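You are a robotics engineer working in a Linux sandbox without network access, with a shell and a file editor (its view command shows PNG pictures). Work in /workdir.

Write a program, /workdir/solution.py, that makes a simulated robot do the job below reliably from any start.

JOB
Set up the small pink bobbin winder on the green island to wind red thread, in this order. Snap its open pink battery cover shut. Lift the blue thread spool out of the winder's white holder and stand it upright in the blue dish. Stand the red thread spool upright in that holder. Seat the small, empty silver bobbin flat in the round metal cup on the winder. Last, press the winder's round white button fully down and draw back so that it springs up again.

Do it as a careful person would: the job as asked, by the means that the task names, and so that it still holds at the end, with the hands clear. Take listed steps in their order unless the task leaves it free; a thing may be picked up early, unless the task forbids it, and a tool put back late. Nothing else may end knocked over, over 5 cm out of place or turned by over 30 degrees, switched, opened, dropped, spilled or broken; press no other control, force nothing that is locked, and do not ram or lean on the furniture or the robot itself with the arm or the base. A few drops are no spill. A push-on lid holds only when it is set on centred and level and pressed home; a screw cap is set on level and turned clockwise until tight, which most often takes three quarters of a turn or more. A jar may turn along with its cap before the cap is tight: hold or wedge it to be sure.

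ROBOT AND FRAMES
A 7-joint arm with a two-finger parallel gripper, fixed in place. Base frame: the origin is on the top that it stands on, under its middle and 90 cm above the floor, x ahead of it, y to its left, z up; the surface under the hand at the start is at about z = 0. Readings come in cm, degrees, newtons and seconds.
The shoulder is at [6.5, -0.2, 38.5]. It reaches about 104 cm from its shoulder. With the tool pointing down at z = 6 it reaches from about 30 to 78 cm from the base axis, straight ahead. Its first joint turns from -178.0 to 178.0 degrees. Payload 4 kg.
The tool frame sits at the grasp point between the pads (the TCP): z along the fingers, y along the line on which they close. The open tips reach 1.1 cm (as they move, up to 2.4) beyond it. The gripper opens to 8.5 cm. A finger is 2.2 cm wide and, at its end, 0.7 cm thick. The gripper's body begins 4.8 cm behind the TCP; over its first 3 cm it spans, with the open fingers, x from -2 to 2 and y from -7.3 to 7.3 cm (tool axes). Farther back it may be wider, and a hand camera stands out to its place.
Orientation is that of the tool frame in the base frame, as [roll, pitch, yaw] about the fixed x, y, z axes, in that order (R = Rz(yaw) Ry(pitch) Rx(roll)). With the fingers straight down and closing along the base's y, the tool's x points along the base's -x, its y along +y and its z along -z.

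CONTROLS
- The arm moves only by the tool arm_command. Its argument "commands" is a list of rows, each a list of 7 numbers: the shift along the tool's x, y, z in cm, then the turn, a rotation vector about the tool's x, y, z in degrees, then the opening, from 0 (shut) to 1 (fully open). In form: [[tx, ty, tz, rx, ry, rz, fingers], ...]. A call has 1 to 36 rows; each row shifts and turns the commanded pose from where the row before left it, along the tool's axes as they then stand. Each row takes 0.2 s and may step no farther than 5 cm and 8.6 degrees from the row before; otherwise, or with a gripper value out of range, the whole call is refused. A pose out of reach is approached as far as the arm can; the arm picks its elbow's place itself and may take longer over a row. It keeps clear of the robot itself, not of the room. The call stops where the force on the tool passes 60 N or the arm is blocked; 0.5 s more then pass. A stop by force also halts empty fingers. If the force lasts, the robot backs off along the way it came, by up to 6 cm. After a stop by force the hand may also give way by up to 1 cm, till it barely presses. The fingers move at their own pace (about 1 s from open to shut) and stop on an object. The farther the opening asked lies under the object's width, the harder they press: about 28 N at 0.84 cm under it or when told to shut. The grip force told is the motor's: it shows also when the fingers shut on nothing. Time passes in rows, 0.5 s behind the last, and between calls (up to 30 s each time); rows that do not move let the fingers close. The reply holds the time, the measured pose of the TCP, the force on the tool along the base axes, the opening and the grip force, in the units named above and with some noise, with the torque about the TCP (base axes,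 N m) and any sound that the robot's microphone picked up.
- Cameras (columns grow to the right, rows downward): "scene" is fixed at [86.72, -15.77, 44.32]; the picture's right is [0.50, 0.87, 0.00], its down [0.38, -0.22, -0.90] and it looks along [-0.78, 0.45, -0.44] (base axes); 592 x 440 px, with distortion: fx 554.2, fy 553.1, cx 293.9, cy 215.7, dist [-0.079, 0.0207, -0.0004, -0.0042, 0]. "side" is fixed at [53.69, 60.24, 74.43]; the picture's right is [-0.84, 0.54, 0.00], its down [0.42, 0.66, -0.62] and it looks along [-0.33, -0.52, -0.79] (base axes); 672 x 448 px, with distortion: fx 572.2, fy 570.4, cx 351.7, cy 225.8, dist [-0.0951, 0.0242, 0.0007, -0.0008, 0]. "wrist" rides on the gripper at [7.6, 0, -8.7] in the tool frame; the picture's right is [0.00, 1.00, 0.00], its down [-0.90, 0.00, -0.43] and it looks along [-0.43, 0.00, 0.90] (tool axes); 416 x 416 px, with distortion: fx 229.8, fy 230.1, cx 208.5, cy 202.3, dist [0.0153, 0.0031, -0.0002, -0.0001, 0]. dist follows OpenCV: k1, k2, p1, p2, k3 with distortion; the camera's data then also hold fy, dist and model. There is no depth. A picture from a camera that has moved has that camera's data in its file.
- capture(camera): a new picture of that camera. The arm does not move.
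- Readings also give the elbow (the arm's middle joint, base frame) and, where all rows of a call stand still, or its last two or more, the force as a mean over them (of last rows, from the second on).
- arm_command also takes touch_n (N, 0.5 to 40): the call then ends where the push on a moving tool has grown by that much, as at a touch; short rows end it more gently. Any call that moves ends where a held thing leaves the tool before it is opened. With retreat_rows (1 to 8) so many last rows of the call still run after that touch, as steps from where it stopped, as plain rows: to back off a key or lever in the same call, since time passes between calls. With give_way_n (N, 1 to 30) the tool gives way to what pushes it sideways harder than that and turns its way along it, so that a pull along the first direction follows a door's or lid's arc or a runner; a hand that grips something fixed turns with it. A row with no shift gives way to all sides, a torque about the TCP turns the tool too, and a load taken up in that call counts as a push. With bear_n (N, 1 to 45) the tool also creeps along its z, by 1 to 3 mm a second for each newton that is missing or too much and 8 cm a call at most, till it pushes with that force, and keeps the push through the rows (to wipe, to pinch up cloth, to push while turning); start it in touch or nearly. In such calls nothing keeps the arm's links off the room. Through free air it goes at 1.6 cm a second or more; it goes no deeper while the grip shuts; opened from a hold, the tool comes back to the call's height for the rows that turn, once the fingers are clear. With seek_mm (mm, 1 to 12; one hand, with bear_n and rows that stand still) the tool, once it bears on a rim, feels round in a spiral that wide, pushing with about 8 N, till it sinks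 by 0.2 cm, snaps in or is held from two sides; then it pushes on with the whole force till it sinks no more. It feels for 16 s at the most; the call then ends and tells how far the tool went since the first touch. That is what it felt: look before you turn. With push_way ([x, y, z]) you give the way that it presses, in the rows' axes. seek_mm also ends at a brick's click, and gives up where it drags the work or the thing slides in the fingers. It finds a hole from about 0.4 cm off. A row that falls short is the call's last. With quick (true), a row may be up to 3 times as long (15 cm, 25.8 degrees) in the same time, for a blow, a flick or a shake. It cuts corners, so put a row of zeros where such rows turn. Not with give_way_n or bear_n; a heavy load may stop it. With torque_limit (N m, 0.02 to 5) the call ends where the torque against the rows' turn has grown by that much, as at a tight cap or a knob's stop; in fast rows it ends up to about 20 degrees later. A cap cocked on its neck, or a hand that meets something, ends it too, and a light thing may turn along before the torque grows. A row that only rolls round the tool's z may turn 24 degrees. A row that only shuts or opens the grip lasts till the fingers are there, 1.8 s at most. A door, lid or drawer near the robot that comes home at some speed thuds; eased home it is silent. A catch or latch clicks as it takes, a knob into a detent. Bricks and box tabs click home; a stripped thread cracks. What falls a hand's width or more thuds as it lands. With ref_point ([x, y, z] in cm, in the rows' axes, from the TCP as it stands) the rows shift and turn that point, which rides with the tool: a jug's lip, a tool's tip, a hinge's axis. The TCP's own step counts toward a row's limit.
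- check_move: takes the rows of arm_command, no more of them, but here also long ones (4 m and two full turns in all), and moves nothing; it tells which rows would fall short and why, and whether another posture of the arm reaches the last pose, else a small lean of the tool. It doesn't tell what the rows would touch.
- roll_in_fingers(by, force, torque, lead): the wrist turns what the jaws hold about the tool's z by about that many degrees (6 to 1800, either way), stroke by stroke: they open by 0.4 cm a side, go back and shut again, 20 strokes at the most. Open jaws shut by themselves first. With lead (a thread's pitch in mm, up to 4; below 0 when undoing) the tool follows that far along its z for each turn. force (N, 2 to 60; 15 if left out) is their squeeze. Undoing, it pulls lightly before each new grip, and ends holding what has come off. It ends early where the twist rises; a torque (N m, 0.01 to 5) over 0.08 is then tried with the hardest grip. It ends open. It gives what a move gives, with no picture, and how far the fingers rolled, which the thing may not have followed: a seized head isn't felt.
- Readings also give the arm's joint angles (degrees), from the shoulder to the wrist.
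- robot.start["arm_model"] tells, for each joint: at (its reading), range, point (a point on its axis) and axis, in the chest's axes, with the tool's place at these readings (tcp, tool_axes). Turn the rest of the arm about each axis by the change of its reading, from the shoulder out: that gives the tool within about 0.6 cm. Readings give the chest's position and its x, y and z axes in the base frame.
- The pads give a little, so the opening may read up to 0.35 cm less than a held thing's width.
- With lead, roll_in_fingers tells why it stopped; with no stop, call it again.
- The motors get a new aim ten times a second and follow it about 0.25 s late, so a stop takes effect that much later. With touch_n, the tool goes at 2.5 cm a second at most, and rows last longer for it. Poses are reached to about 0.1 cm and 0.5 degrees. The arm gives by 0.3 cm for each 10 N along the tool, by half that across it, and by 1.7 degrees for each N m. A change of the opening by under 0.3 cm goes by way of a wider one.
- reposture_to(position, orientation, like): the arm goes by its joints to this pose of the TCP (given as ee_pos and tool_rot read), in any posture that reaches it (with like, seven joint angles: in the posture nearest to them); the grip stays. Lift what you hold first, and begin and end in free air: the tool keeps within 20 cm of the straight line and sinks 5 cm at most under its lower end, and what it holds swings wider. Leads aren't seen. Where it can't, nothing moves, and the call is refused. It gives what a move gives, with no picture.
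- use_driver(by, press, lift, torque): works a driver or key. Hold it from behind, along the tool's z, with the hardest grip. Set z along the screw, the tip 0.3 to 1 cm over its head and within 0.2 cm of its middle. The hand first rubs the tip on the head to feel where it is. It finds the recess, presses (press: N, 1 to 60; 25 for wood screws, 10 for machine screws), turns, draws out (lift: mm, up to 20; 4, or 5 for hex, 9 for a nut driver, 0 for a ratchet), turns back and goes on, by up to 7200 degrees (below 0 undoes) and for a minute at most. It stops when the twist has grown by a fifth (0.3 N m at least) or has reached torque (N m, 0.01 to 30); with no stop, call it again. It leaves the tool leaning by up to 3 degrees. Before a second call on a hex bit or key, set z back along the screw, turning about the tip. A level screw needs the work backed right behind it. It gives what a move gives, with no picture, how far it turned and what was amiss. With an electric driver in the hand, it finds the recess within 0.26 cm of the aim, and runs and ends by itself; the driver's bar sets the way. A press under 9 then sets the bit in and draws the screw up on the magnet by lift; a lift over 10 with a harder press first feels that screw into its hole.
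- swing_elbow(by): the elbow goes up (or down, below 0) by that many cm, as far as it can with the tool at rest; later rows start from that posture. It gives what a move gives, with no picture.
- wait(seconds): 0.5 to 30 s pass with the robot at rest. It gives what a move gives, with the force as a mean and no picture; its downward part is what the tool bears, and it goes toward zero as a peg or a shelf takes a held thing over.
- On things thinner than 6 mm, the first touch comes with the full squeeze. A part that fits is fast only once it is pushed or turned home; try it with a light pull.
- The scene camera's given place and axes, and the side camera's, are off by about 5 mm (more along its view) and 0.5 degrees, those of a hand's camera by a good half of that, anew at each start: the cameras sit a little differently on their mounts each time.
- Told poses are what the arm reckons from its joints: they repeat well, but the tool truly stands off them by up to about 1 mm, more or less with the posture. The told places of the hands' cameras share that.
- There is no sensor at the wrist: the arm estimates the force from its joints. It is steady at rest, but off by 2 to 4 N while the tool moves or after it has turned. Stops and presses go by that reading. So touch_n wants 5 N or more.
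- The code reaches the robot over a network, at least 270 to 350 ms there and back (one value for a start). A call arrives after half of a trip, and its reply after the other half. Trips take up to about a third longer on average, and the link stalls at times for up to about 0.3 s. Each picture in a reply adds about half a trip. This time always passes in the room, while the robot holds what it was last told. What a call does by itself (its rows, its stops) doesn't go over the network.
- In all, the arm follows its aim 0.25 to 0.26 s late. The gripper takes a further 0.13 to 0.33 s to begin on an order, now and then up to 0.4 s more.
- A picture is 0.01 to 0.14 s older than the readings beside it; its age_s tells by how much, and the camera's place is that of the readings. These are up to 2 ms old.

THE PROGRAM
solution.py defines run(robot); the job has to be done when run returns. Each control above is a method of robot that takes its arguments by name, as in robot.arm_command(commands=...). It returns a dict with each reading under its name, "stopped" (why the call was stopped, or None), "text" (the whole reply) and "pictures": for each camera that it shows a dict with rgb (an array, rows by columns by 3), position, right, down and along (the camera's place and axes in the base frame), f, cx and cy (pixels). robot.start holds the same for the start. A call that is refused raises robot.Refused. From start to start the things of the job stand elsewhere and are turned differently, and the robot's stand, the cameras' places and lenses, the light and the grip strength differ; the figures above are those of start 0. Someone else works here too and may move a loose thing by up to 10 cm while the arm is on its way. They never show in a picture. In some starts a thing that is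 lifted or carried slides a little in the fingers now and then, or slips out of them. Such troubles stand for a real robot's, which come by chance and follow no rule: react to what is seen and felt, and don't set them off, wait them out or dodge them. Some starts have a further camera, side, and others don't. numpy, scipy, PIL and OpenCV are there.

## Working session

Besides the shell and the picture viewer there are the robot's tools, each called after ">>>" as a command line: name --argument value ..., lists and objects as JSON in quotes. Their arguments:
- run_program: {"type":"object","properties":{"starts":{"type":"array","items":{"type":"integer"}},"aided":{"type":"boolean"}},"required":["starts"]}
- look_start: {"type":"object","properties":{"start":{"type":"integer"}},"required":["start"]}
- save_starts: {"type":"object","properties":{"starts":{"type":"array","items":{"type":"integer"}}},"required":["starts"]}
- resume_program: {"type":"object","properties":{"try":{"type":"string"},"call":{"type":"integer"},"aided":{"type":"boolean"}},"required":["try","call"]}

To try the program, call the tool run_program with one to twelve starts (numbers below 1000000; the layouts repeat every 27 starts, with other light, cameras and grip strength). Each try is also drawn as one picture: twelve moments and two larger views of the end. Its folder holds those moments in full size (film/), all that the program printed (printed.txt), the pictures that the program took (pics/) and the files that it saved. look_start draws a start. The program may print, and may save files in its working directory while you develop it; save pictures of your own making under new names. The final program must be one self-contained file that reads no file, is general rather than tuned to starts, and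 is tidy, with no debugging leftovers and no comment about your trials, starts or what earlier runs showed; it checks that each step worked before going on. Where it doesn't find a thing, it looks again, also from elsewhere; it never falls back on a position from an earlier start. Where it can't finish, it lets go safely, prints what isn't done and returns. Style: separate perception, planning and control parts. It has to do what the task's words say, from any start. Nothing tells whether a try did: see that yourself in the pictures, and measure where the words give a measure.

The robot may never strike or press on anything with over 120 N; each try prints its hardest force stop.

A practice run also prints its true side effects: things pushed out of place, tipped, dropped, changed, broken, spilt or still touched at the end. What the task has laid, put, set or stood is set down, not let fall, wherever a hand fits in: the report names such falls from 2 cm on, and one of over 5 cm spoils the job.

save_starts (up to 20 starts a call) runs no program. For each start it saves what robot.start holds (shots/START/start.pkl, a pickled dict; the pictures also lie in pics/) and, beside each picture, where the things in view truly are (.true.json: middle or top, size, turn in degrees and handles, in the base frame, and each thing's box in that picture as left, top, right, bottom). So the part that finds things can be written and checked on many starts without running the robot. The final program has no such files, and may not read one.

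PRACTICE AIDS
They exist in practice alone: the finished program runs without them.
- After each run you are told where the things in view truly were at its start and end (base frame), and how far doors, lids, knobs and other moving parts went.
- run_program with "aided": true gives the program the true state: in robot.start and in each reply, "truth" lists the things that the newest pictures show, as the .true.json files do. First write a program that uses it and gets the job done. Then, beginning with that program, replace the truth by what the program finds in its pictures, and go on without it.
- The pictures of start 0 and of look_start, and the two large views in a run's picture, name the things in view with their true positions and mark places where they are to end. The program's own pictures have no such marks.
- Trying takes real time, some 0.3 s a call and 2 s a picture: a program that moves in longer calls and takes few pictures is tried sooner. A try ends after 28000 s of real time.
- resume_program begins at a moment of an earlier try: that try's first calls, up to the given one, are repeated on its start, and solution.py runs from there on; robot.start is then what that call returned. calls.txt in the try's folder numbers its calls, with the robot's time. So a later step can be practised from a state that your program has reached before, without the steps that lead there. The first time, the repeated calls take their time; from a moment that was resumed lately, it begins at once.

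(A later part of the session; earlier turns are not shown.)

>>> run_program --starts '[62,73,38,40,41,69,70,54,79,64,56,48]'

```text
start 62: the program ran to its end; ended at 478 s after 213 calls; force stops 0; side effects: none; picture: runs/020_start62/film.png
truly, at the start (base frame, cm): winder battery cover middle [33.0, 11.0, 7.2], turned to 90.0 degrees (shut 0.0, open 90.0); thread spool middle [29.5, 9.5, 6.1], turned 0.0 degrees; button dish middle [51.2, 13.6, 1.8], turned 103.0 degrees; thread spool middle [40.6, -5.7, 2.5], turned 91.0 degrees; winder spool holder top [29.5, 9.5, 3.6], turned 90.0 degrees; empty bobbin middle [20.1, 30.6, 0.6], turned 146.0 degrees; inside of the winder spindle top [29.5, 18.5, 4.1], turned 90.0 degrees; winder button middle [33.7, 18.8, 3.9], slid to -0.0 (shut 0.0, open 0.3); heat press plug middle [59.5, -15.8, 12.7], turned 180.0 degrees; heat press cord middle [62.1, -9.5, 2.5]; heat press switch middle [68.6, 13.9, 15.9], turned to -0.0 degrees (shut 0.0, open 50.0)
truly, at the end (base frame, cm): winder battery cover middle [34.6, 11.0, 5.0], turned to -0.0 degrees (shut 0.0, open 90.0); thread spool middle [51.1, 13.5, 2.9], turned -59.0 degrees; button dish middle [51.2, 13.6, 1.8], turned 103.0 degrees; thread spool middle [29.5, 9.4, 6.1], turned 16.0 degrees; winder spool holder top [29.5, 9.5, 3.6], turned 90.0 degrees; empty bobbin middle [29.5, 18.5, 4.7], turned -117.0 degrees; inside of the winder spindle top [29.5, 18.5, 4.1], turned 90.0 degrees; winder button middle [33.7, 18.8, 3.9], slid to -0.0 (shut 0.0, open 0.3); winder spindle middle [29.5, 18.5, 4.1], turned to 9890.2 degrees (shut 0.0, open 360.0); bobbin winder middle [31.3, 14.0, 3.0], turned 90.0 degrees; coat button middle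 [18.3, -5.0, 0.2], turned 0.0 degrees; heat press switch middle [68.6, 13.9, 15.9], turned to -0.0 degrees (shut 0.0, open 50.0); heat press dial middle [68.6, 19.1, 5.5], turned to 0.0 degrees (shut 0.0, open 180.0); heat press plug middle [59.5, -15.8, 12.7], turned 180.0 degrees; heat press cord middle [62.1, -9.5, 2.5]
truly, parts that move: winder battery cover turns from 0 (shut) to 90 (open) degrees: 90 at the start, -0 to 90 on the way, -0 at the end; winder button slides from 0 (shut) to 3 (open) mm: -0 at the start, -0 to 3 on the way, -0 at the end; heat press switch turns from 0 (shut) to 50 (open) degrees: -0 at the start, -0 to -0 on the way, -0 at the end; winder spindle turns from 0 (shut) to 360 (open) degrees: 0 at the start, -0.1 to 9890.2 on the way, 9890.2 at the end; heat press dial turns from 0 (shut) to 180 (open) degrees: 0 at the start, 0 to 0 on the way, 0 at the end; winder battery bay spring slides from 0 (shut) to 3 (open) mm: 1.7 at the start, 1.7 to 1.7 on the way, 1.7 at the end; heat press lid turns from 0 (shut) to 58 (open) degrees: 57.7 at the start, 57.7 to 57.7 on the way, 57.7 at the end

start 73: the program ran to its end; ended at 407 s after 186 calls; force stops 0; side effects: none; picture: runs/020_start73/film.png
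truly, at the start (base frame, cm): winder battery cover middle [32.3, 6.0, 7.2], turned to 90.0 degrees (shut 0.0, open 90.0); thread spool middle [28.8, 4.5, 6.1], turned 0.0 degrees; button dish middle [46.1, 6.2, 1.8], turned 129.0 degrees; thread spool middle [44.6, -11.9, 2.5], turned -36.0 degrees; winder spool holder top [28.8, 4.5, 3.6], turned 90.0 degrees; empty bobbin middle [27.8, 29.6, 0.6], turned 173.0 degrees; inside of the winder spindle top [28.8, 13.5, 4.1], turned 90.0 degrees; winder button middle [33.0, 13.8, 3.9], slid to -0.0 (shut 0.0, open 0.3); heat press plug middle [59.5, -20.8, 12.7], turned 180.0 degrees; heat press switch middle [68.6, 8.9, 15.9], turned to -0.0 degrees (shut 0.0, open 50.0); heat press cord middle [62.1, -14.5, 2.5]; heat press lid middle [89.0, 0.0, 28.5], turned to 57.7 degrees (shut 0.0, open 58.0); rechargeable battery middle [33.2, 6.1, 4.3], turned 90.0 degrees; heat press dial middle [68.6, 14.1, 5.5], turned to 0.0 degrees (shut 0.0, open 180.0); heat press middle [83.7, 1.5, 8.5], turned -180.0 degrees; bobbin winder middle [30.6, 9.0, 3.0], turned 90.0 degrees
truly, at the end (base frame, cm): winder battery cover middle [33.9, 6.0, 5.0], turned to -0.0 degrees (shut 0.0, open 90.0); thread spool middle [46.2, 6.1, 2.9], turned -45.0 degrees; button dish middle [46.1, 6.2, 1.8], turned 129.0 degrees; thread spool middle [28.8, 4.4, 6.1], turned -98.0 degrees; winder spool holder top [28.8, 4.5, 3.6], turned 90.0 degrees; empty bobbin middle [28.9, 13.5, 4.7], turned 0.0 degrees; inside of the winder spindle top [28.8, 13.5, 4.1], turned 90.0 degrees; winder button middle [33.0, 13.8, 3.9], slid to -0.0 (shut 0.0, open 0.3); winder spindle middle [28.8, 13.5, 4.1], turned to 9501.4 degrees (shut 0.0, open 360.0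); bobbin winder middle [30.6, 9.0, 3.0], turned 90.0 degrees; coat button middle [17.6, -10.0, 0.2], turned 0.0 degrees; heat press switch middle [68.6, 8.9, 15.9], turned to -0.0 degrees (shut 0.0, open 50.0); heat press dial middle [68.6, 14.1, 5.5], turned to 0.0 degrees (shut 0.0, open 180.0); heat press plug middle [59.5, -20.8, 12.7], turned 180.0 degrees; heat press cord middle [62.1, -14.5, 2.5]
truly, parts that move: winder battery cover turns from 0 (shut) to 90 (open) degrees: 90 at the start, -0 to 90 on the way, -0 at the end; winder button slides from 0 (shut) to 3 (open) mm: -0 at the start, -0 to 3 on the way, -0 at the end; heat press switch turns from 0 (shut) to 50 (open) degrees: -0 at the start, -0 to -0 on the way, -0 at the end; heat press lid turns from 0 (shut) to 58 (open) degrees: 57.7 at the start, 57.7 to 57.7 on the way, 57.7 at the end; heat press dial turns from 0 (shut) to 180 (open) degrees: 0 at the start, 0 to 0 on the way, 0 at the end; winder spindle turns from 0 (shut) to 360 (open) degrees: 0 at the start, 0 to 9501.4 on the way, 9501.4 at the end; winder battery bay spring slides from 0 (shut) to 3 (open) mm: 1.7 at the start, 1.7 to 1.7 on the way, 1.7 at the end

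start 38: the program ran to its end; ended at 382 s after 170 calls; force stops 0; side effects: none; picture: runs/020_start38/film.png
truly, at the start (base frame, cm): winder battery cover middle [36.3, 6.0, 7.2], turned to 90.0 degrees (shut 0.0, open 90.0); thread spool middle [32.8, 4.5, 6.1], turned 0.0 degrees; button dish middle [33.0, 28.4, 1.8], turned -87.0 degrees; thread spool middle [36.9, -6.6, 2.5], turned 166.0 degrees; winder spool holder top [32.8, 4.5, 3.6], turned 90.0 degrees; empty bobbin middle [25.7, 18.3, 0.6], turned -90.0 degrees; inside of the winder spindle top [32.8, 13.5, 4.1], turned 90.0 degrees; winder button middle [37.0, 13.8, 3.9], slid to -0.0 (shut 0.0, open 0.3); winder spindle middle [32.8, 13.5, 4.1], turned to 0.0 degrees (shut 0.0, open 360.0); bobbin winder middle [34.6, 9.0, 3.0], turned 90.0 degrees
truly, at the end (base frame, cm): winder battery cover middle [37.9, 5.9, 5.0], turned to -0.0 degrees (shut 0.0, open 90.0); thread spool middle [33.0, 28.3, 2.9], turned -14.0 degrees; button dish middle [33.0, 28.4, 1.8], turned -87.0 degrees; thread spool middle [32.8, 4.4, 6.1], turned -74.0 degrees; winder spool holder top [32.8, 4.5, 3.6], turned 89.0 degrees; empty bobbin middle [32.9, 13.5, 4.7], turned -78.0 degrees; inside of the winder spindle top [32.9, 13.5, 4.1], turned 89.0 degrees; winder button middle [37.1, 13.7, 3.9], slid to -0.0 (shut 0.0, open 0.3); winder spindle middle [32.9, 13.5, 4.1], turned to 9846.7 degrees (shut 0.0, open 360.0); bobbin winder middle [34.7, 9.0, 3.0], turned 89.0 degrees; heat press switch middle [63.6, 8.9, 15.9], turned to -0.0 degrees (shut 0.0, open 50.0); heat press dial middle [63.6, 14.1, 5.5], turned to 0.0 degrees (shut 0.0, open 180.0); coat button middle [21.6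, -10.0, 0.2], turned 0.0 degrees; heat press plug middle [54.5, -20.8, 12.7], turned 180.0 degrees; heat press cord middle [57.1, -14.5, 2.5]; heat press middle [78.7, 1.5, 8.5], turned -180.0 degrees
truly, parts that move: winder battery cover turns from 0 (shut) to 90 (open) degrees: 90 at the start, -0 to 90 on the way, -0 at the end; winder button slides from 0 (shut) to 3 (open) mm: -0 at the start, -0 to 3 on the way, -0 at the end; winder spindle turns from 0 (shut) to 360 (open) degrees: 0 at the start, 0 to 9846.7 on the way, 9846.7 at the end; heat press switch turns from 0 (shut) to 50 (open) degrees: -0 at the start, -0 to -0 on the way, -0 at the end; heat press dial turns from 0 (shut) to 180 (open) degrees: 0 at the start, 0 to 0 on the way, 0 at the end; winder battery bay spring slides from 0 (shut) to 3 (open) mm: 1.7 at the start, 1.7 to 1.7 on the way, 1.7 at the end

start 40: the program ran to its end; ended at 393 s after 171 calls; force stops 0; side effects: none; picture: runs/020_start40/film.png
truly, at the start (base frame, cm): winder battery cover middle [49.6, 1.0, 7.2], turned to 90.0 degrees (shut 0.0, open 90.0); thread spool middle [46.1, -0.5, 6.1], turned 0.0 degrees; button dish middle [49.9, 25.1, 1.8], turned 89.0 degrees; thread spool middle [37.2, -30.3, 2.5], turned 66.0 degrees; winder spool holder top [46.1, -0.5, 3.6], turned 90.0 degrees; empty bobbin middle [31.0, 21.5, 0.6], turned -136.0 degrees; inside of the winder spindle top [46.1, 8.5, 4.1], turned 90.0 degrees; winder button middle [50.3, 8.8, 3.9], slid to -0.0 (shut 0.0, open 0.3); heat press plug middle [59.5, -25.8, 12.7], turned 180.0 degrees; coat button middle [34.9, -15.0, 0.2], turned 0.0 degrees; rechargeable battery middle [50.5, 1.1, 4.3], turned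 90.0 degrees; heat press cord middle [62.1, -19.5, 2.5]; heat press switch middle [68.6, 3.9, 15.9], turned to -0.0 degrees (shut 0.0, open 50.0); bobbin winder middle [47.9, 4.0, 3.0], turned 90.0 degrees; winder spindle middle [46.1, 8.5, 4.1], turned to 0.0 degrees (shut 0.0, open 360.0)
truly, at the end (base frame, cm): winder battery cover middle [51.2, 1.0, 5.0], turned to -0.0 degrees (shut 0.0, open 90.0); thread spool middle [49.9, 25.1, 2.9], turned -30.0 degrees; button dish middle [49.9, 25.1, 1.8], turned 89.0 degrees; thread spool middle [46.1, -0.4, 6.1], turned 81.0 degrees; winder spool holder top [46.1, -0.5, 3.6], turned 90.0 degrees; empty bobbin middle [46.1, 8.5, 4.7], turned -102.0 degrees; inside of the winder spindle top [46.1, 8.5, 4.1], turned 90.0 degrees; winder button middle [50.3, 8.8, 3.9], slid to -0.0 (shut 0.0, open 0.3); heat press switch middle [68.6, 3.9, 15.9], turned to -0.0 degrees (shut 0.0, open 50.0); winder spindle middle [46.1, 8.5, 4.1], turned to 10895.5 degrees (shut 0.0, open 360.0); bobbin winder middle [47.9, 4.0, 3.0], turned 90.0 degrees; heat press dial middle [68.6, 9.1, 5.5], turned to 0.0 degrees (shut 0.0, open 180.0); heat press plug middle [59.5, -25.8, 12.7], turned 180.0 degrees; coat button middle [34.9, -15.0, 0.2], turned 0.0 degrees; heat press cord middle [62.1, -19.5, 2.5]; heat press middle [83.7, -3.5, 8.5], turned -180.0 degrees
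truly, parts that move: winder battery cover turns from 0 (shut) to 90 (open) degrees: 90 at the start, -0 to 90 on the way, -0 at the end; winder button slides from 0 (shut) to 3 (open) mm: -0 at the start, -0 to 3.1 on the way, -0 at the end; heat press switch turns from 0 (shut) to 50 (open) degrees: -0 at the start, -0 to -0 on the way, -0 at the end; winder spindle turns from 0 (shut) to 360 (open) degrees: 0 at the start, -1.9 to 10895.5 on the way, 10895.5 at the end; heat press dial turns from 0 (shut) to 180 (open) degrees: 0 at the start, 0 to 0 on the way, 0 at the end; winder battery bay spring slides from 0 (shut) to 3 (open) mm: 1.7 at the start, 1.7 to 1.7 on the way, 1.7 at the end; heat press lid turns from 0 (shut) to 58 (open) degrees: 57.7 at the start, 57.7 to 57.7 on the way, 57.7 at the end; top island drawer slides from 0 (shut) to 408 (open) mm: 0 at the start, 0 to 0 on the way, 0 at the end

start 41: the program ran to its end; ended at 383 s after 170 calls; force stops 0; side effects: none; picture: runs/020_start41/film.png
truly, at the start (base frame, cm): winder battery cover middle [44.7, -3.9, 7.2], turned to 90.0 degrees (shut 0.0, open 90.0); thread spool middle [41.2, -5.4, 6.1], turned 0.0 degrees; button dish middle [36.4, 19.9, 1.8], turned -161.0 degrees; thread spool middle [32.3, -0.2, 2.5], turned -12.0 degrees; winder spool holder top [41.2, -5.4, 3.6], turned 90.0 degrees; empty bobbin middle [14.7, 28.5, 0.6], turned -1.0 degrees; inside of the winder spindle top [41.2, 3.6, 4.1], turned 90.0 degrees; winder button middle [45.4, 3.9, 3.9], slid to -0.0 (shut 0.0, open 0.3); heat press switch middle [68.6, 8.9, 15.9], turned to -0.0 degrees (shut 0.0, open 50.0); rechargeable battery middle [45.6, -3.8, 4.3], turned 90.0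 degrees; winder spindle middle [41.2, 3.6, 4.1], turned to 0.0 degrees (shut 0.0, open 360.0); heat press plug middle [59.5, -20.8, 12.7], turned 180.0 degrees; heat press dial middle [68.6, 14.1, 5.5], turned to 0.0 degrees (shut 0.0, open 180.0); bobbin winder middle [43.0, -0.9, 3.0], turned 90.0 degrees; heat press lid middle [89.0, 0.0, 28.5], turned to 57.7 degrees (shut 0.0, open 58.0); heat press cord middle [62.1, -14.5, 2.5]
truly, at the end (base frame, cm): winder battery cover middle [46.3, -3.9, 5.0], turned to -0.0 degrees (shut 0.0, open 90.0); thread spool middle [36.4, 19.8, 2.9], turned 44.0 degrees; button dish middle [36.4, 19.9, 1.8], turned -161.0 degrees; thread spool middle [41.2, -5.3, 6.1], turned 78.0 degrees; winder spool holder top [41.2, -5.4, 3.6], turned 90.0 degrees; empty bobbin middle [41.3, 3.6, 4.7], turned -12.0 degrees; inside of the winder spindle top [41.2, 3.6, 4.1], turned 90.0 degrees; winder button middle [45.4, 3.9, 3.9], slid to -0.0 (shut 0.0, open 0.3); winder spindle middle [41.2, 3.6, 4.1], turned to 10896.5 degrees (shut 0.0, open 360.0); bobbin winder middle [43.0, -0.9, 3.0], turned 90.0 degrees; heat press switch middle [68.6, 8.9, 15.9], turned to -0.0 degrees (shut 0.0, open 50.0); heat press plug middle [59.5, -20.8, 12.7], turned 180.0 degrees; heat press cord middle [62.1, -14.5, 2.5]; heat press dial middle [68.6, 14.1, 5.5], turned to 0.0 degrees (shut 0.0, open 180.0); coat button middle [30.0, -19.9, 0.2], turned 0.0 degrees; heat press middle [83.7, 1.5, 8.5], turned -180.0 degrees
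truly, parts that move: winder battery cover turns from 0 (shut) to 90 (open) degrees: 90 at the start, -0 to 90 on the way, -0 at the end; winder button slides from 0 (shut) to 3 (open) mm: -0 at the start, -0 to 3.1 on the way, -0 at the end; heat press switch turns from 0 (shut) to 50 (open) degrees: -0 at the start, -0 to -0 on the way, -0 at the end; winder spindle turns from 0 (shut) to 360 (open) degrees: 0 at the start, -0.8 to 10896.5 on the way, 10896.5 at the end; heat press dial turns from 0 (shut) to 180 (open) degrees: 0 at the start, 0 to 0 on the way, 0 at the end; heat press lid turns from 0 (shut) to 58 (open) degrees: 57.7 at the start, 57.7 to 57.7 on the way, 57.7 at the end; winder battery bay spring slides from 0 (shut) to 3 (open) mm: 1.7 at the start, 1.7 to 1.7 on the way, 1.7 at the end

start 69: the program ran to its end; ended at 414 s after 182 calls; force stops 0; side effects: none; picture: runs/020_start69/film.png
truly, at the start (base frame, cm): winder battery cover middle [34.6, 11.0, 7.2], turned to 90.0 degrees (shut 0.0, open 90.0); thread spool middle [31.1, 9.5, 6.1], turned 0.0 degrees; button dish middle [54.6, 15.1, 1.8], turned -111.0 degrees; thread spool middle [44.5, 3.6, 2.5], turned -60.0 degrees; winder spool holder top [31.1, 9.5, 3.6], turned 90.0 degrees; empty bobbin middle [10.1, 36.8, 0.6], turned -33.0 degrees; inside of the winder spindle top [31.1, 18.5, 4.1], turned 90.0 degrees; winder button middle [35.3, 18.8, 3.9], slid to -0.0 (shut 0.0, open 0.3); heat press plug middle [59.5, -15.8, 12.7], turned 180.0 degrees; heat press cord middle [62.1, -9.5, 2.5]; heat press switch middle [68.6, 13.9, 15.9], turned to -0.0 degrees (shut 0.0, open 50.0); heat press lid middle [89.0, 5.0, 28.5], turned to 57.7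 degrees (shut 0.0, open 58.0); rechargeable battery middle [35.5, 11.1, 4.3], turned 90.0 degrees
truly, at the end (base frame, cm): winder battery cover middle [36.2, 11.0, 5.0], turned to -0.0 degrees (shut 0.0, open 90.0); thread spool middle [54.5, 15.1, 2.9], turned -90.0 degrees; button dish middle [54.6, 15.1, 1.8], turned -111.0 degrees; thread spool middle [31.1, 9.5, 6.1], turned 164.0 degrees; winder spool holder top [31.1, 9.5, 3.6], turned 90.0 degrees; empty bobbin middle [31.1, 18.5, 4.7], turned -62.0 degrees; inside of the winder spindle top [31.1, 18.5, 4.1], turned 90.0 degrees; winder button middle [35.3, 18.8, 3.9], slid to -0.0 (shut 0.0, open 0.3); winder spindle middle [31.1, 18.5, 4.1], turned to 10897.2 degrees (shut 0.0, open 360.0); bobbin winder middle [32.9, 14.0, 3.0], turned 90.0 degrees; heat press switch middle [68.6, 13.9, 15.9], turned to -0.0 degrees (shut 0.0, open 50.0); coat button middle [19.9, -5.0, 0.2], turned 0.0 degrees; heat press dial middle [68.6, 19.1, 5.5], turned to 0.0 degrees (shut 0.0, open 180.0); heat press plug middle [59.5, -15.8, 12.7], turned 180.0 degrees; heat press cord middle [62.1, -9.5, 2.5]
truly, parts that move: winder battery cover turns from 0 (shut) to 90 (open) degrees: 90 at the start, -0 to 90 on the way, -0 at the end; winder button slides from 0 (shut) to 3 (open) mm: -0 at the start, -0 to 3 on the way, -0 at the end; heat press switch turns from 0 (shut) to 50 (open) degrees: -0 at the start, -0 to -0 on the way, -0 at the end; heat press lid turns from 0 (shut) to 58 (open) degrees: 57.7 at the start, 57.7 to 57.7 on the way, 57.7 at the end; winder spindle turns from 0 (shut) to 360 (open) degrees: 0 at the start, -0.2 to 10897.2 on the way, 10897.2 at the end; heat press dial turns from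 0 (shut) to 180 (open) degrees: 0 at the start, 0 to 0 on the way, 0 at the end; winder battery bay spring slides from 0 (shut) to 3 (open) mm: 1.7 at the start, 1.7 to 1.7 on the way, 1.7 at the end; top island drawer slides from 0 (shut) to 408 (open) mm: 0 at the start, 0 to 0 on the way, 0 at the end

start 70: the program ran to its end; ended at 402 s after 192 calls; force stops 0; side effects: none; picture: runs/020_start70/film.png
truly, at the start (base frame, cm): winder battery cover middle [44.7, -8.7, 7.2], turned to 90.0 degrees (shut 0.0, open 90.0); thread spool middle [41.2, -10.2, 6.1], turned 0.0 degrees; button dish middle [50.2, 22.8, 1.8], turned 22.0 degrees; thread spool middle [31.4, -7.9, 2.5], turned -106.0 degrees; winder spool holder top [41.2, -10.2, 3.6], turned 90.0 degrees; empty bobbin middle [38.4, 10.4, 0.6], turned 114.0 degrees; inside of the winder spindle top [41.2, -1.2, 4.1], turned 90.0 degrees; winder button middle [45.4, -0.9, 3.9], slid to -0.0 (shut 0.0, open 0.3); heat press switch middle [68.6, 3.9, 15.9], turned to -0.0 degrees (shut 0.0, open 50.0); winder spindle middle [41.2, -1.2, 4.1], turned to 0.0 degrees (shut 0.0, open 360.0); heat press dial middle [68.6, 9.1, 5.5], turned to 0.0 degrees (shut 0.0, open 180.0)
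truly, at the end (base frame, cm): winder battery cover middle [46.3, -8.7, 5.0], turned to -0.0 degrees (shut 0.0, open 90.0); thread spool middle [50.1, 22.7, 2.9], turned -32.0 degrees; button dish middle [50.2, 22.8, 1.8], turned 22.0 degrees; thread spool middle [41.3, -10.2, 6.1], turned -57.0 degrees; winder spool holder top [41.2, -10.2, 3.6], turned 90.0 degrees; empty bobbin middle [41.2, -1.2, 4.7], turned -151.0 degrees; inside of the winder spindle top [41.2, -1.2, 4.1], turned 90.0 degrees; winder button middle [45.4, -0.9, 3.9], slid to -0.0 (shut 0.0, open 0.3); winder spindle middle [41.2, -1.2, 4.1], turned to 10896.1 degrees (shut 0.0, open 360.0); bobbin winder middle [43.0, -5.7, 3.0], turned 90.0 degrees; heat press switch middle [68.6, 3.9, 15.9], turned to -0.0 degrees (shut 0.0, open 50.0); heat press plug middle [59.5, -25.8, 12.7], turned 180.0 degrees; heat press cord middle [62.1, -19.5, 2.5]; heat press dial middle [68.6, 9.1, 5.5], turned to 0.0 degrees (shut 0.0, open 180.0); coat button middle [30.0, -24.7, 0.2], turned 0.0 degrees; heat press middle [83.7, -3.5, 8.5], turned -180.0 degrees
truly, parts that move: winder battery cover turns from 0 (shut) to 90 (open) degrees: 90 at the start, -0 to 90 on the way, -0 at the end; winder button slides from 0 (shut) to 3 (open) mm: -0 at the start, -0 to 3.1 on the way, -0 at the end; heat press switch turns from 0 (shut) to 50 (open) degrees: -0 at the start, -0 to -0 on the way, -0 at the end; winder spindle turns from 0 (shut) to 360 (open) degrees: 0 at the start, -1.3 to 10896.1 on the way, 10896.1 at the end; heat press dial turns from 0 (shut) to 180 (open) degrees: 0 at the start, 0 to 0 on the way, 0 at the end; winder battery bay spring slides from 0 (shut) to 3 (open) mm: 1.7 at the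 start, 1.7 to 1.7 on the way, 1.7 at the end; heat press lid turns from 0 (shut) to 58 (open) degrees: 57.7 at the start, 57.7 to 57.7 on the way, 57.7 at the end; top island drawer slides from 0 (shut) to 408 (open) mm: 0 at the start, 0 to 0 on the way, 0 at the end

start 54: the program ran to its end; ended at 401 s after 175 calls; force stops 0; side effects: none; picture: runs/020_start54/film.png
truly, at the start (base frame, cm): winder battery cover middle [44.7, 15.4, 7.2], turned to 90.0 degrees (shut 0.0, open 90.0); thread spool middle [41.2, 13.9, 6.1], turned 0.0 degrees; button dish middle [27.2, 30.8, 1.8], turned 161.0 degrees; thread spool middle [53.5, 17.2, 2.5], turned 162.0 degrees; winder spool holder top [41.2, 13.9, 3.6], turned 90.0 degrees; empty bobbin middle [24.8, 16.0, 0.6], turned 166.0 degrees; inside of the winder spindle top [41.2, 22.9, 4.1], turned 90.0 degrees; winder button middle [45.4, 23.2, 3.9], slid to -0.0 (shut 0.0, open 0.3); heat press plug middle [59.5, -15.8, 12.7], turned 180.0 degrees; heat press cord middle [62.1, -9.5, 2.5]; heat press switch middle [68.6, 13.9, 15.9], turned to -0.0 degrees (shut 0.0, open 50.0); coat button middle [30.0, -0.6, 0.2], turned 0.0 degrees
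truly, at the end (base frame, cm): winder battery cover middle [46.3, 15.4, 5.0], turned to -0.0 degrees (shut 0.0, open 90.0); thread spool middle [27.2, 30.6, 2.9], turned 5.0 degrees; button dish middle [27.2, 30.8, 1.8], turned 161.0 degrees; thread spool middle [41.3, 13.9, 6.1], turned -110.0 degrees; winder spool holder top [41.2, 13.9, 3.6], turned 90.0 degrees; empty bobbin middle [41.1, 22.9, 4.7], turned -151.0 degrees; inside of the winder spindle top [41.2, 22.9, 4.1], turned 90.0 degrees; winder button middle [45.4, 23.2, 3.9], slid to -0.0 (shut 0.0, open 0.3); winder spindle middle [41.2, 22.9, 4.1], turned to 10896.9 degrees (shut 0.0, open 360.0); bobbin winder middle [43.0, 18.4, 3.0], turned 90.0 degrees; heat press switch middle [68.6, 13.9, 15.9], turned to -0.0 degrees (shut 0.0, open 50.0); heat press dial middle [68.6, 19.1, 5.5], turned to 0.0 degrees (shut 0.0, open 180.0); coat button middle [30.0, -0.6, 0.2], turned 0.0 degrees; heat press plug middle [59.5, -15.8, 12.7], turned 180.0 degrees; heat press cord middle [62.1, -9.5, 2.5]; heat press middle [83.7, 6.5, 8.5], turned -180.0 degrees
truly, parts that move: winder battery cover turns from 0 (shut) to 90 (open) degrees: 90 at the start, -0 to 90 on the way, -0 at the end; winder button slides from 0 (shut) to 3 (open) mm: -0 at the start, -0 to 3.1 on the way, -0 at the end; heat press switch turns from 0 (shut) to 50 (open) degrees: -0 at the start, -0 to -0 on the way, -0 at the end; winder spindle turns from 0 (shut) to 360 (open) degrees: 0 at the start, -0.5 to 10896.9 on the way, 10896.9 at the end; heat press dial turns from 0 (shut) to 180 (open) degrees: 0 at the start, 0 to 0 on the way, 0 at the end; heat press lid turns from 0 (shut) to 58 (open) degrees: 57.7 at the start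, 57.7 to 57.7 on the way, 57.7 at the end; winder battery bay spring slides from 0 (shut) to 3 (open) mm: 1.7 at the start, 1.7 to 1.7 on the way, 1.7 at the end

start 79: the program ran to its end; ended at 425 s after 189 calls; force stops 0; side effects: none; picture: runs/020_start79/film.png
truly, at the start (base frame, cm): winder battery cover middle [28.0, -35.2, 7.2], turned to 90.0 degrees (shut 0.0, open 90.0); thread spool middle [24.5, -33.8, 6.1], turned -45.0 degrees; button dish middle [43.1, -8.4, 1.8], turned 25.0 degrees; thread spool middle [16.3, -25.2, 2.5], turned 71.0 degrees; winder spool holder top [24.5, -33.8, 3.6], turned 45.0 degrees; empty bobbin middle [18.0, -20.2, 0.6], turned 148.0 degrees; inside of the winder spindle top [30.8, -27.4, 4.1], turned 45.0 degrees; winder button middle [34.0, -30.2, 3.9], slid to -0.0 (shut 0.0, open 0.3); heat press switch middle [51.3, -45.8, 15.9], turned to -0.0 degrees (shut 0.0, open 50.0); winder spindle middle [30.8, -27.4, 4.1], turned to 0.0 degrees (shut 0.0, open 360.0); heat press dial middle [55.0, -42.1, 5.5], turned to 0.0 degrees (shut 0.0, open 180.0)
truly, at the end (base frame, cm): winder battery cover middle [29.1, -36.3, 5.0], turned to -0.0 degrees (shut 0.0, open 90.0); thread spool middle [43.0, -8.5, 2.9], turned -31.0 degrees; button dish middle [43.1, -8.4, 1.8], turned 25.0 degrees; thread spool middle [24.5, -33.7, 6.1], turned 55.0 degrees; winder spool holder top [24.5, -33.8, 3.6], turned 45.0 degrees; empty bobbin middle [30.8, -27.5, 4.7], turned 116.0 degrees; inside of the winder spindle top [30.8, -27.4, 4.1], turned 45.0 degrees; winder button middle [34.0, -30.2, 3.9], slid to -0.0 (shut 0.0, open 0.3); winder spindle middle [30.8, -27.4, 4.1], turned to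 9731.5 degrees (shut 0.0, open 360.0); bobbin winder middle [28.9, -31.9, 3.0], turned 45.0 degrees; heat press switch middle [51.3, -45.8, 15.9], turned to -0.0 degrees (shut 0.0, open 50.0); heat press plug middle [23.9, -60.3, 12.7], turned 135.0 degrees; heat press dial middle [55.0, -42.1, 5.5], turned to 0.0 degrees (shut 0.0, open 180.0); heat press cord middle [30.1, -57.7, 2.5]; coat button middle [6.3, -36.1, 0.2], turned -45.0 degrees; heat press middle [56.7, -61.7, 8.5], turned 135.0 degrees
truly, parts that move: winder battery cover turns from 0 (shut) to 90 (open) degrees: 90 at the start, -0 to 90 on the way, -0 at the end; winder button slides from 0 (shut) to 3 (open) mm: -0 at the start, -0 to 2.9 on the way, -0 at the end; heat press switch turns from 0 (shut) to 50 (open) degrees: -0 at the start, -0 to -0 on the way, -0 at the end; winder spindle turns from 0 (shut) to 360 (open) degrees: 0 at the start, 0 to 9731.5 on the way, 9731.5 at the end; heat press dial turns from 0 (shut) to 180 (open) degrees: 0 at the start, 0 to 0 on the way, 0 at the end; winder battery bay spring slides from 0 (shut) to 3 (open) mm: 1.7 at the start, 1.7 to 1.7 on the way, 1.7 at the end

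start 64: the program ran to its end; ended at 386 s after 176 calls; force stops 0; side effects: none; picture: runs/020_start64/film.png
truly, at the start (base frame, cm): winder battery cover middle [11.3, -44.7, 7.2], turned to 90.0 degrees (shut 0.0, open 90.0); thread spool middle [9.8, -41.2, 6.1], turned -90.0 degrees; button dish middle [30.3, -50.0, 1.8], turned -90.0 degrees; thread spool middle [10.1, -31.4, 2.5], turned -158.0 degrees; winder spool holder top [9.8, -41.2, 3.6], turned 0.0 degrees; empty bobbin middle [15.1, -23.4, 0.6], turned 157.0 degrees; inside of the winder spindle top [18.8, -41.2, 4.1], turned 0.0 degrees; winder button middle [19.1, -45.4, 3.9], slid to -0.0 (shut 0.0, open 0.3); rechargeable battery middle [11.4, -45.6, 4.3], turned 0.0 degrees; heat press switch middle [8.9, -68.7, 15.9], turned to -0.0 degrees (shut 0.0, open 50.0); bobbin winder middle [14.3, -43.0, 3.0], turned 0.0 degrees; winder spindle middle [18.8, -41.2, 4.1], turned to 0.0 degrees (shut 0.0, open 360.0); heat press plug middle [-20.8, -59.5, 12.7], turned 90.0 degrees; coat button middle [-4.7, -30.0, 0.2], turned -90.0 degrees; heat press dial middle [14.1, -68.7, 5.5], turned to 0.0 degrees (shut 0.0, open 180.0); heat press cord middle [-14.5, -62.1, 2.5]
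truly, at the end (base frame, cm): winder battery cover middle [11.2, -46.3, 5.0], turned to -0.0 degrees (shut 0.0, open 90.0); thread spool middle [30.2, -50.0, 2.9], turned -91.0 degrees; button dish middle [30.3, -50.0, 1.8], turned -90.0 degrees; thread spool middle [9.7, -41.2, 6.1], turned 157.0 degrees; winder spool holder top [9.8, -41.2, 3.6], turned -1.0 degrees; empty bobbin middle [18.8, -41.3, 4.7], turned -59.0 degrees; inside of the winder spindle top [18.8, -41.3, 4.1], turned -1.0 degrees; winder button middle [19.0, -45.5, 3.9], slid to -0.0 (shut 0.0, open 0.3); winder spindle middle [18.8, -41.3, 4.1], turned to 10658.9 degrees (shut 0.0, open 360.0); bobbin winder middle [14.3, -43.1, 3.0], turned -1.0 degrees; heat press switch middle [8.9, -68.7, 15.9], turned to -0.0 degrees (shut 0.0, open 50.0); heat press dial middle [14.1, -68.7, 5.5], turned to 0.0 degrees (shut 0.0, open 180.0); coat button middle [-4.7, -30.0, 0.2], turned -90.0 degrees; heat press plug middle [-20.8, -59.5, 12.7], turned 90.0 degrees; heat press cord middle [-14.5, -62.1, 2.5]; heat press middle [1.5, -83.8, 8.5], turned 90.0 degrees
truly, parts that move: winder battery cover turns from 0 (shut) to 90 (open) degrees: 90 at the start, -0 to 90 on the way, -0 at the end; winder button slides from 0 (shut) to 3 (open) mm: -0 at the start, -0 to 3.1 on the way, -0 at the end; heat press switch turns from 0 (shut) to 50 (open) degrees: -0 at the start, -0 to -0 on the way, -0 at the end; winder spindle turns from 0 (shut) to 360 (open) degrees: 0 at the start, -1.5 to 10658.9 on the way, 10658.9 at the end; heat press dial turns from 0 (shut) to 180 (open) degrees: 0 at the start, 0 to 0 on the way, 0 at the end; winder battery bay spring slides from 0 (shut) to 3 (open) mm: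 1.7 at the start, 1.7 to 1.7 on the way, 1.7 at the end; heat press lid turns from 0 (shut) to 58 (open) degrees: 57.7 at the start, 57.7 to 57.7 on the way, 57.7 at the end; top island drawer slides from 0 (shut) to 408 (open) mm: 0 at the start, 0 to 0 on the way, 0 at the end

start 56: the program ran to its end; ended at 356 s after 158 calls; force stops 0; side effects: none; picture: runs/020_start56/film.png
truly, at the start (base frame, cm): winder battery cover middle [44.7, -6.5, 7.2], turned to 90.0 degrees (shut 0.0, open 90.0); thread spool middle [41.2, -8.0, 6.1], turned 0.0 degrees; button dish middle [39.0, 22.9, 1.8], turned -54.0 degrees; thread spool middle [33.9, 4.8, 2.5], turned 109.0 degrees; winder spool holder top [41.2, -8.0, 3.6], turned 90.0 degrees; empty bobbin middle [46.5, 10.8, 0.6], turned -113.0 degrees; inside of the winder spindle top [41.2, 1.0, 4.1], turned 90.0 degrees; winder button middle [45.4, 1.3, 3.9], slid to -0.0 (shut 0.0, open 0.3); heat press switch middle [68.6, 8.9, 15.9], turned to -0.0 degrees (shut 0.0, open 50.0); heat press dial middle [68.6, 14.1, 5.5], turned to 0.0 degrees (shut 0.0, open 180.0); winder spindle middle [41.2, 1.0, 4.1], turned to 0.0 degrees (shut 0.0, open 360.0); rechargeable battery middle [45.6, -6.4, 4.3], turned 90.0 degrees; bobbin winder middle [43.0, -3.5, 3.0], turned 90.0 degrees; heat press plug middle [59.5, -20.8, 12.7], turned 180.0 degrees; heat press cord middle [62.1, -14.5, 2.5]; heat press middle [83.7, 1.5, 8.5], turned -180.0 degrees
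truly, at the end (base frame, cm): winder battery cover middle [46.3, -6.6, 5.0], turned to -0.0 degrees (shut 0.0, open 90.0); thread spool middle [39.2, 23.0, 2.9], turned 77.0 degrees; button dish middle [39.0, 22.9, 1.8], turned -54.0 degrees; thread spool middle [41.3, -8.0, 6.1], turned 94.0 degrees; winder spool holder top [41.2, -8.0, 3.6], turned 90.0 degrees; empty bobbin middle [41.2, 1.0, 4.7], turned -8.0 degrees; inside of the winder spindle top [41.3, 1.0, 4.1], turned 90.0 degrees; winder button middle [45.5, 1.3, 3.9], slid to -0.0 (shut 0.0, open 0.3); winder spindle middle [41.3, 1.0, 4.1], turned to 9823.8 degrees (shut 0.0, open 360.0); bobbin winder middle [43.0, -3.5, 3.0], turned 90.0 degrees; heat press plug middle [59.5, -20.8, 12.7], turned 180.0 degrees; heat press switch middle [68.6, 8.9, 15.9], turned to -0.0 degrees (shut 0.0, open 50.0); heat press cord middle [62.1, -14.5, 2.5]; heat press dial middle [68.6, 14.1, 5.5], turned to 0.0 degrees (shut 0.0, open 180.0); coat button middle [30.0, -22.5, 0.2], turned 0.0 degrees; heat press middle [83.7, 1.5, 8.5], turned -180.0 degrees
truly, parts that move: winder battery cover turns from 0 (shut) to 90 (open) degrees: 90 at the start, -0 to 90 on the way, -0 at the end; winder button slides from 0 (shut) to 3 (open) mm: -0 at the start, -0 to 3 on the way, -0 at the end; heat press switch turns from 0 (shut) to 50 (open) degrees: -0 at the start, -0 to -0 on the way, -0 at the end; heat press dial turns from 0 (shut) to 180 (open) degrees: 0 at the start, 0 to 0 on the way, 0 at the end; winder spindle turns from 0 (shut) to 360 (open) degrees: 0 at the start, -1.2 to 9823.8 on the way, 9823.8 at the end; heat press lid turns from 0 (shut) to 58 (open) degrees: 57.7 at the start, 57.7 to 57.7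 on the way, 57.7 at the end; winder battery bay spring slides from 0 (shut) to 3 (open) mm: 1.7 at the start, 1.7 to 1.7 on the way, 1.7 at the end

start 48: the program ran to its end; ended at 436 s after 201 calls; force stops 0; side effects: none; picture: runs/020_start48/film.png
truly, at the start (base frame, cm): winder battery cover middle [44.7, -3.6, 7.2], turned to 90.0 degrees (shut 0.0, open 90.0); thread spool middle [41.2, -5.1, 6.1], turned 0.0 degrees; button dish middle [30.4, 26.0, 1.8], turned -13.0 degrees; thread spool middle [55.9, -20.5, 2.5], turned -58.0 degrees; winder spool holder top [41.2, -5.1, 3.6], turned 90.0 degrees; empty bobbin middle [49.1, 13.4, 0.6], turned 111.0 degrees; inside of the winder spindle top [41.2, 3.9, 4.1], turned 90.0 degrees; winder button middle [45.4, 4.2, 3.9], slid to -0.0 (shut 0.0, open 0.3); heat press plug middle [59.5, -25.8, 12.7], turned 180.0 degrees; heat press switch middle [68.6, 3.9, 15.9], turned to -0.0 degrees (shut 0.0, open 50.0); heat press cord middle [62.1, -19.5, 2.5]; rechargeable battery middle [45.6, -3.5, 4.3], turned 90.0 degrees; bobbin winder middle [43.0, -0.6, 3.0], turned 90.0 degrees; winder spindle middle [41.2, 3.9, 4.1], turned to 0.0 degrees (shut 0.0, open 360.0); heat press lid middle [89.0, -5.0, 28.5], turned to 57.7 degrees (shut 0.0, open 58.0); coat button middle [30.0, -19.6, 0.2], turned 0.0 degrees
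truly, at the end (base frame, cm): winder battery cover middle [46.3, -3.6, 5.0], turned to 0.0 degrees (shut 0.0, open 90.0); thread spool middle [30.2, 25.8, 2.9], turned 0.0 degrees; button dish middle [30.4, 26.0, 1.8], turned -13.0 degrees; thread spool middle [41.2, -5.0, 6.1], turned 62.0 degrees; winder spool holder top [41.2, -5.1, 3.6], turned 90.0 degrees; empty bobbin middle [41.2, 4.0, 4.7], turned 21.0 degrees; inside of the winder spindle top [41.2, 3.9, 4.1], turned 90.0 degrees; winder button middle [45.4, 4.2, 3.9], slid to -0.0 (shut 0.0, open 0.3); winder spindle middle [41.2, 3.9, 4.1], turned to 2429.8 degrees (shut 0.0, open 360.0); bobbin winder middle [43.0, -0.6, 3.0], turned 90.0 degrees; heat press switch middle [68.6, 3.9, 15.9], turned to -0.0 degrees (shut 0.0, open 50.0); heat press dial middle [68.6, 9.1, 5.5], turned to 0.0 degrees (shut 0.0, open 180.0); heat press plug middle [59.5, -25.8, 12.7], turned 180.0 degrees; heat press cord middle [62.1, -19.5, 2.5]; coat button middle [30.0, -19.6, 0.2], turned 0.0 degrees; heat press middle [83.7, -3.5, 8.5], turned -180.0 degrees
truly, parts that move: winder battery cover turns from 0 (shut) to 90 (open) degrees: 90 at the start, -0 to 90 on the way, 0 at the end; winder button slides from 0 (shut) to 3 (open) mm: -0 at the start, -0 to 3 on the way, -0 at the end; heat press switch turns from 0 (shut) to 50 (open) degrees: -0 at the start, -0 to -0 on the way, -0 at the end; winder spindle turns from 0 (shut) to 360 (open) degrees: 0 at the start, -0.7 to 2429.8 on the way, 2429.8 at the end; heat press lid turns from 0 (shut) to 58 (open) degrees: 57.7 at the start, 57.7 to 57.7 on the way, 57.7 at the end; heat press dial turns from 0 (shut) to 180 (open) degrees: 0 at the start, 0 to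 0 on the way, 0 at the end; winder battery bay spring slides from 0 (shut) to 3 (open) mm: 1.7 at the start, 1.7 to 1.7 on the way, 1.7 at the end; top island drawer slides from 0 (shut) to 408 (open) mm: 0 at the start, 0 to 0 on the way, 0 at the end
```

```bash
cd /workdir; dev/notes.sh 020; tail -25 runs/020_start48/calls.txt | cut -c1-220; tail -8 runs/020_start48/notes.txt
```

```text
== 020_start38 OK  cali 0.94 wind 0.68 hove 0.81 pre 0.9 held 0.84 dish 1.0 in d 0.63 seat 0.88
[127] seek bobbin [26. 18. 1.] [(0.56, 0.85, ([25.7, 18.3, 0.6])), (0.15, 0.29, ([13. , 16.6, 0.6]))]
== 020_start40 OK  cali 0.9 wind 0.65 hove 0.64 pre 0.78 held 0.78 dish 0.96 in d 0.64 seat 0.91
== 020_start41 OK  cali 0.92 wind 0.69 hove 0.82 pre 0.85 held 0.83 dish 0.95 in d 0.68 seat 0.93
[111] seek bobbin [15. 31. 1.] [(0.57, 0.8, ([14.8, 28.6, 0.6])), (0.14, 0.14, ([-3.2, 33.5, 0.6]))]
[126] room [(-15, 0.0, 0.7)
[169] button True False
== 020_start48 OK  cali 0.95 wind 0.67 hove 0.6 pre 0.83 held 0.83 dish 1.0 in d 0.76 seat 0.89
[55] room [(-90, 0.0, -1.4)
[102] room [(-210, 20.0, 2.7)
[161] bobbin stopped [0.06 0.13 0.48]
[165] bobbin stopped [0.03 0.1  0.52]
[169] bobbin stopped [ 0.03 -0.15  0.45]
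[173] bobbin stopped [-0.01  0.13  0.5 ]
[178] bobbin stopped [0.19 0.03 0.47]
[200] button True False
== 020_start54 OK  cali 0.92 wind 0.7 hove 0.81 pre 0.88 held 0.58 dish 1.0 in d 0.67 seat 0.89
[52] room [(-105, 0.0, 0.8)
[123] seek bobbin [25. 16. 1.] [(0.5, 0.76, ([25. , 15.9, 0.6])), (0.07, 0.14, ([30.1, -0.3, 0.6]))]
[136] room [(-30, 10.0, 3.1)
[156] bobbin stopped [0.02 0.05 0.17]
== 020_start56 OK  cali 0.92 wind 0.68 hove 0.64 pre 0.8 held 0.83 dish 0.98 in d 0.62 seat 0.91
== 020_start62 OK  cali 0.9 wind 0.62 hove 0.63 pre 0.69 held 0.7 dish 1.0 in d 0.58 seat 0.85
[119] seek bobbin [20. 31. 1.] [(0.39, 0.54, ([18.5, -3.8, 0.6])), (0.11, 0.21, ([20.3, 30.7, 0.6]))]
[146] Setback: the bobbin slipped out of the fingers.
[154] seek bobbin [20. 31. 1.] [(0.6, 0.86, ([20.8, 29.8, 0.6])), (0.18, 0.31, ([28.2, 20.8, 4.2]))]
[173] located 3 [20.75 29.79  0.5 ] 6 102 0.84
== 020_start64 OK  cali 0.93 wind 0.69 hove 0.82 pre 0.82 held 0.82 dish 1.0 in d 0.63 seat 0.9
[122] seek bobbin [ 15. -24.  1.] [(0.55, 0.82, ([ 14.9, -23.8,  0.6])), (0.18, 0.18, ([-17.1, 10.5,  0.6]))]
[136] room [(-105, 10.0, 4.8)
== 020_start69 OK  cali 0.91 wind 0.7 hove 0.79 pre 0.83 held 0.86 dish 0.43 in d 0.78 seat 0.91
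[133] room [(30, 0.0, 1.3)
== 020_start70 OK  cali 0.95 wind 0.69 hove 0.79 pre 0.8 held 0.83 dish 0.93 in d 0.64 seat 0.91
[70] held 0.87 [-0.02  0.    0.46] 1.0
[73] blue stopped -0.17
[107] held 0.92 [0.   0.   0.16] 0.2
[123] seek bobbin [39. 10. 1.] [(0.55, 0.81, ([38.7, 10.3, 0.6])), (0.18, 0.25, ([ 61.1, -20.5,  0.6]))]
[149] bobbin stopped [0.04 0.05 0.48]
[154] bobbin stopped [0.03 0.1  0.47]
[160] bobbin stopped [ 0.01 -0.09  0.47]
[165] bobbin stopped [0.03 0.15 0.47]
[169] bobbin stopped [ 0.23 -0.04  0.47]
== 020_start73 OK  cali 0.89 wind 0.58 hove 0.59 pre 0.76 held 0.86 dish 1.0 in d 0.59 seat 0.89
[86] room [(45, 10.0, 2.4)
[146] room [(-105, 10.0, 2.5)
== 020_start79 OK  cali 0.94 wind 0.66 hove 0.63 pre 0.82 held 0.84 dish 0.82 in d 0.7 seat 0.86
[132] seek bobbin [ 18. -20.  1.] [(0.56, 0.83, ([ 18.3, -20.4,  0.6])), (0.33, 0.33, ([-16.5, -30.3,  0.6]))]
[145] room [(-90, 10.0, 5.0)
177 382.2 s arm_command
178 384.5 s arm_command
179 386.0 s arm_command
180 386.4 s capture
181 388.0 s arm_command
182 389.5 s arm_command
183 390.9 s arm_command
184 394.0 s arm_command
185 395.5 s arm_command
186 397.9 s arm_command
187 399.8 s arm_command
188 401.6 s arm_command
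189 402.0 s capture
190 406.8 s arm_command
191 407.1 s capture
192 412.2 s arm_command
193 412.6 s capture
194 415.0 s arm_command
195 419.3 s arm_command
196 425.7 s arm_command
197 428.1 s arm_command
198 430.4 s arm_command
199 432.4 s arm_command
200 432.8 s capture
201 435.6 s arm_command
[178] bobbin stopped [0.19 0.03 0.47]
[180] held 0.9 [-0. -0.  0.] -0.5
[180] winder 0.71 [-0.02 -0.02 -0.03]
[184] bobbin stopped [-0.08 -0.08 -0.01]
[191] seat bobbin 1.0 [-0.07 -0.  ]
[193] winder 0.8 [-0.01  0.01  0.02]
[200] button True False
[200] The winder is set up.
```

```bash
cd /workdir && cat dev/calls.py; python3 dev/calls.py 020_start48 193 201 | cut -c1-420; python3 dev/calls.py 020_start41 162 170 | cut -c1-420
```

```text
import pickle,sys,numpy as np
start,log=pickle.load(open(f'/workdir/runs/{sys.argv[1]}/rec.pkl','rb'))
a,b=(int(x) for x in sys.argv[2:4]) if len(sys.argv)>2 else (0,len(log))
for i,(n,kw,r) in list(enumerate(log,1))[max(a-1,0):b]:
    if isinstance(r,str): print(i,n,'REFUSED',r[:150]); continue
    if n=='capture': print(i,'cap',kw['camera']); continue
    if n=='check_move':
        if 'every row' not in r['text']: print(i,'check',r['text'][:200])
        continue
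    print(i,n[:3],len(kw.get('commands',[])),'T' if 'touch_n' in kw else '',r['t'],r['ee_pos'],[round(x) for x in r['tool_rot'][1:]],'o',r['opening'],'F',round(np.linalg.norm(r['wrist_force'])),'e',round(r['elbow'][2]),'j7',round(r['joint angles'][6]),(r['stopped'] or '')[:50],r.get('heard') or '')
193 cap wrist
194 arm 1  415.0 [45.41, 4.24, 14.53] [0, -90] o 0.0 F 2 e 50 j7 -27  
195 arm 11 T 419.3 [45.4, 4.2, 7.3] [0, -90] o 0.0 F 3 e 44 j7 -24  
196 arm 28 T 425.7 [45.42, 4.16, 6.15] [0, -90] o 0.0 F 4 e 44 j7 -24 stopped in row 28: the force on the tool changed b click, click
197 arm 8  428.1 [45.41, 4.19, 14.44] [0, -90] o 0.0 F 3 e 50 j7 -27  
198 arm 1  430.4 [45.4, 4.17, 14.41] [0, -90] o 8.53 F 2 e 50 j7 -27  
199 arm 6  432.4 [45.54, 1.01, 14.45] [0, -90] o 8.53 F 1 e 50 j7 -22  
200 cap wrist
201 arm 9  435.6 [45.55, 0.99, 24.04] [0, -90] o 8.53 F 2 e 57 j7 -27  
162 arm 3  357.8 [45.39, 3.83, 7.28] [0, -90] o 0.0 F 1 e 37 j7 -25  
163 arm 28 T 364.3 [45.42, 3.86, 6.13] [0, -90] o 0.0 F 35 e 36 j7 -25  click
164 arm 8  366.8 [45.33, 3.85, 13.09] [0, -90] o 0.0 F 1 e 41 j7 -24  
165 arm 3  368.3 [45.45, 3.9, 14.55] [0, -90] o 0.0 F 1 e 43 j7 -25  
166 arm 1  370.6 [45.44, 3.89, 14.54] [0, -90] o 8.51 F 1 e 43 j7 -25  
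167 arm 10  373.4 [45.58, 0.68, 26.51] [0, -90] o 8.51 F 1 e 54 j7 -24  
168 arm 16 T 379.5 [45.63, 0.66, 14.49] [0, -90] o 8.51 F 1 e 46 j7 -20  
169 cap wrist
170 arm 9  382.7 [45.59, 0.64, 23.97] [0, -90] o 8.51 F 1 e 52 j7 -23  
```

```bash
cd /workdir && cat dev/t31.py; sed -n '/hover bobbin/,$p' runs/020_start48/notes.txt; sed -n '/hover bobbin/,$p' runs/020_start70/notes.txt; grep calib runs/020_start{48,70}/notes.txt
```

```text
from replay import *
run=sys.argv[1]; start,log=pickle.load(open(f'/workdir/runs/{run}/rec.pkl','rb')); ims=[]
sc=float(sys.argv[2])
for i in map(int,sys.argv[3:]):
    im=list(log[i-1][2]['pictures'].values())[0]['rgb'].copy(); im=cv2.resize(im,None,fx=sc,fy=sc,interpolation=cv2.INTER_CUBIC); cv2.putText(im,str(i),(4,16),0,.55,(255,0,0),2); ims.append(im)
sheet(ims,'a.png',1700)
[148] hover bobbin 0.6 [ 0.05 -0.07  0.  ] -90 0.0
[150] pre 0.92 [-0.    0.03 -0.  ]
[155] held 1.0 [ 0.02 -0.    0.  ] 0.2
[158] held 0.97 [ 0.01 -0.    0.  ] -0.1
[158] winder 0.9 [-0.03 -0.02 -0.02]
[160] held 0.83 [ 0.    0.01 -0.  ] -0.1
[160] winder 0.73 [0.01 0.   0.03]
[161] bobbin stopped [0.06 0.13 0.48]
[163] held 0.9 [-0.  0.  0.] -0.2
[163] winder 0.73 [0.01 0.01 0.01]
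[165] bobbin stopped [0.03 0.1  0.52]
[167] held 0.9 [-0. -0.  0.] -0.3
[167] winder 0.72 [ 0.   -0.01  0.01]
[169] bobbin stopped [ 0.03 -0.15  0.45]
[171] held 0.9 [-0. -0.  0.] -0.4
[171] winder 0.71 [-0.01 -0.02 -0.02]
[173] bobbin stopped [-0.01  0.13  0.5 ]
[175] held 0.9 [0.   0.01 0.  ] -0.4
[175] winder 0.69 [0.01 0.02 0.01]
[178] bobbin stopped [0.19 0.03 0.47]
[180] held 0.9 [-0. -0.  0.] -0.5
[180] winder 0.71 [-0.02 -0.02 -0.03]
[184] bobbin stopped [-0.08 -0.08 -0.01]
[191] seat bobbin 1.0 [-0.07 -0.  ]
[193] winder 0.8 [-0.01  0.01  0.02]
[200] button True False
[200] The winder is set up.
[135] hover bobbin 0.79 [-0.01 -0.06  0.  ] -90 0.0
[137] pre 0.86 [0.   0.04 0.  ]
[142] held 0.97 [ 0.01 -0.01  0.  ] -0.3
[145] held 1.0 [-0.   -0.01 -0.  ] -0.6
[145] winder 0.85 [ 0.05 -0.01  0.  ]
[147] held 0.93 [-0.    0.01 -0.  ] -0.7
[147] winder 0.75 [-0.    0.03 -0.06]
[149] bobbin stopped [0.04 0.05 0.48]
[151] held 0.93 [0.   0.01 0.  ] -0.7
[151] winder 0.78 [-0.01 -0.03  0.03]
[154] bobbin stopped [0.03 0.1  0.47]
[156] held 0.93 [-0.  0.  0.] -0.9
[156] winder 0.79 [0.01 0.01 0.01]
[160] bobbin stopped [ 0.01 -0.09  0.47]
[162] held 0.93 [0.01 0.   0.  ] -0.7
[162] winder 0.78 [-0.04 -0.   -0.01]
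[165] bobbin stopped [0.03 0.15 0.47]
[167] held 0.97 [0. 0. 0.] -0.6
[167] winder 0.78 [ 0.05 -0.02 -0.03]
[169] bobbin stopped [ 0.23 -0.04  0.47]
[171] held 0.83 [0. 0. 0.] -0.5
[171] winder 0.79 [-0.03  0.03  0.01]
[173] bobbin stopped [-0.07 -0.01 -0.02]
[180] seat bobbin 1.0 [-0.06 -0.01]
[182] winder 0.77 [ 0.01 -0.03  0.08]
[191] button True True
[191] The winder is set up.
runs/020_start48/notes.txt:[23] calibrated [42.95 -0.58 -0.12] [-0.14  0.11 -0.11  0.06  0.21  0.01] 0.95
runs/020_start70/notes.txt:[23] calibrated [ 43.21  -5.86 360.01] [-0.15  0.14  0.15 -0.07 -0.46  0.12] 0.95
```

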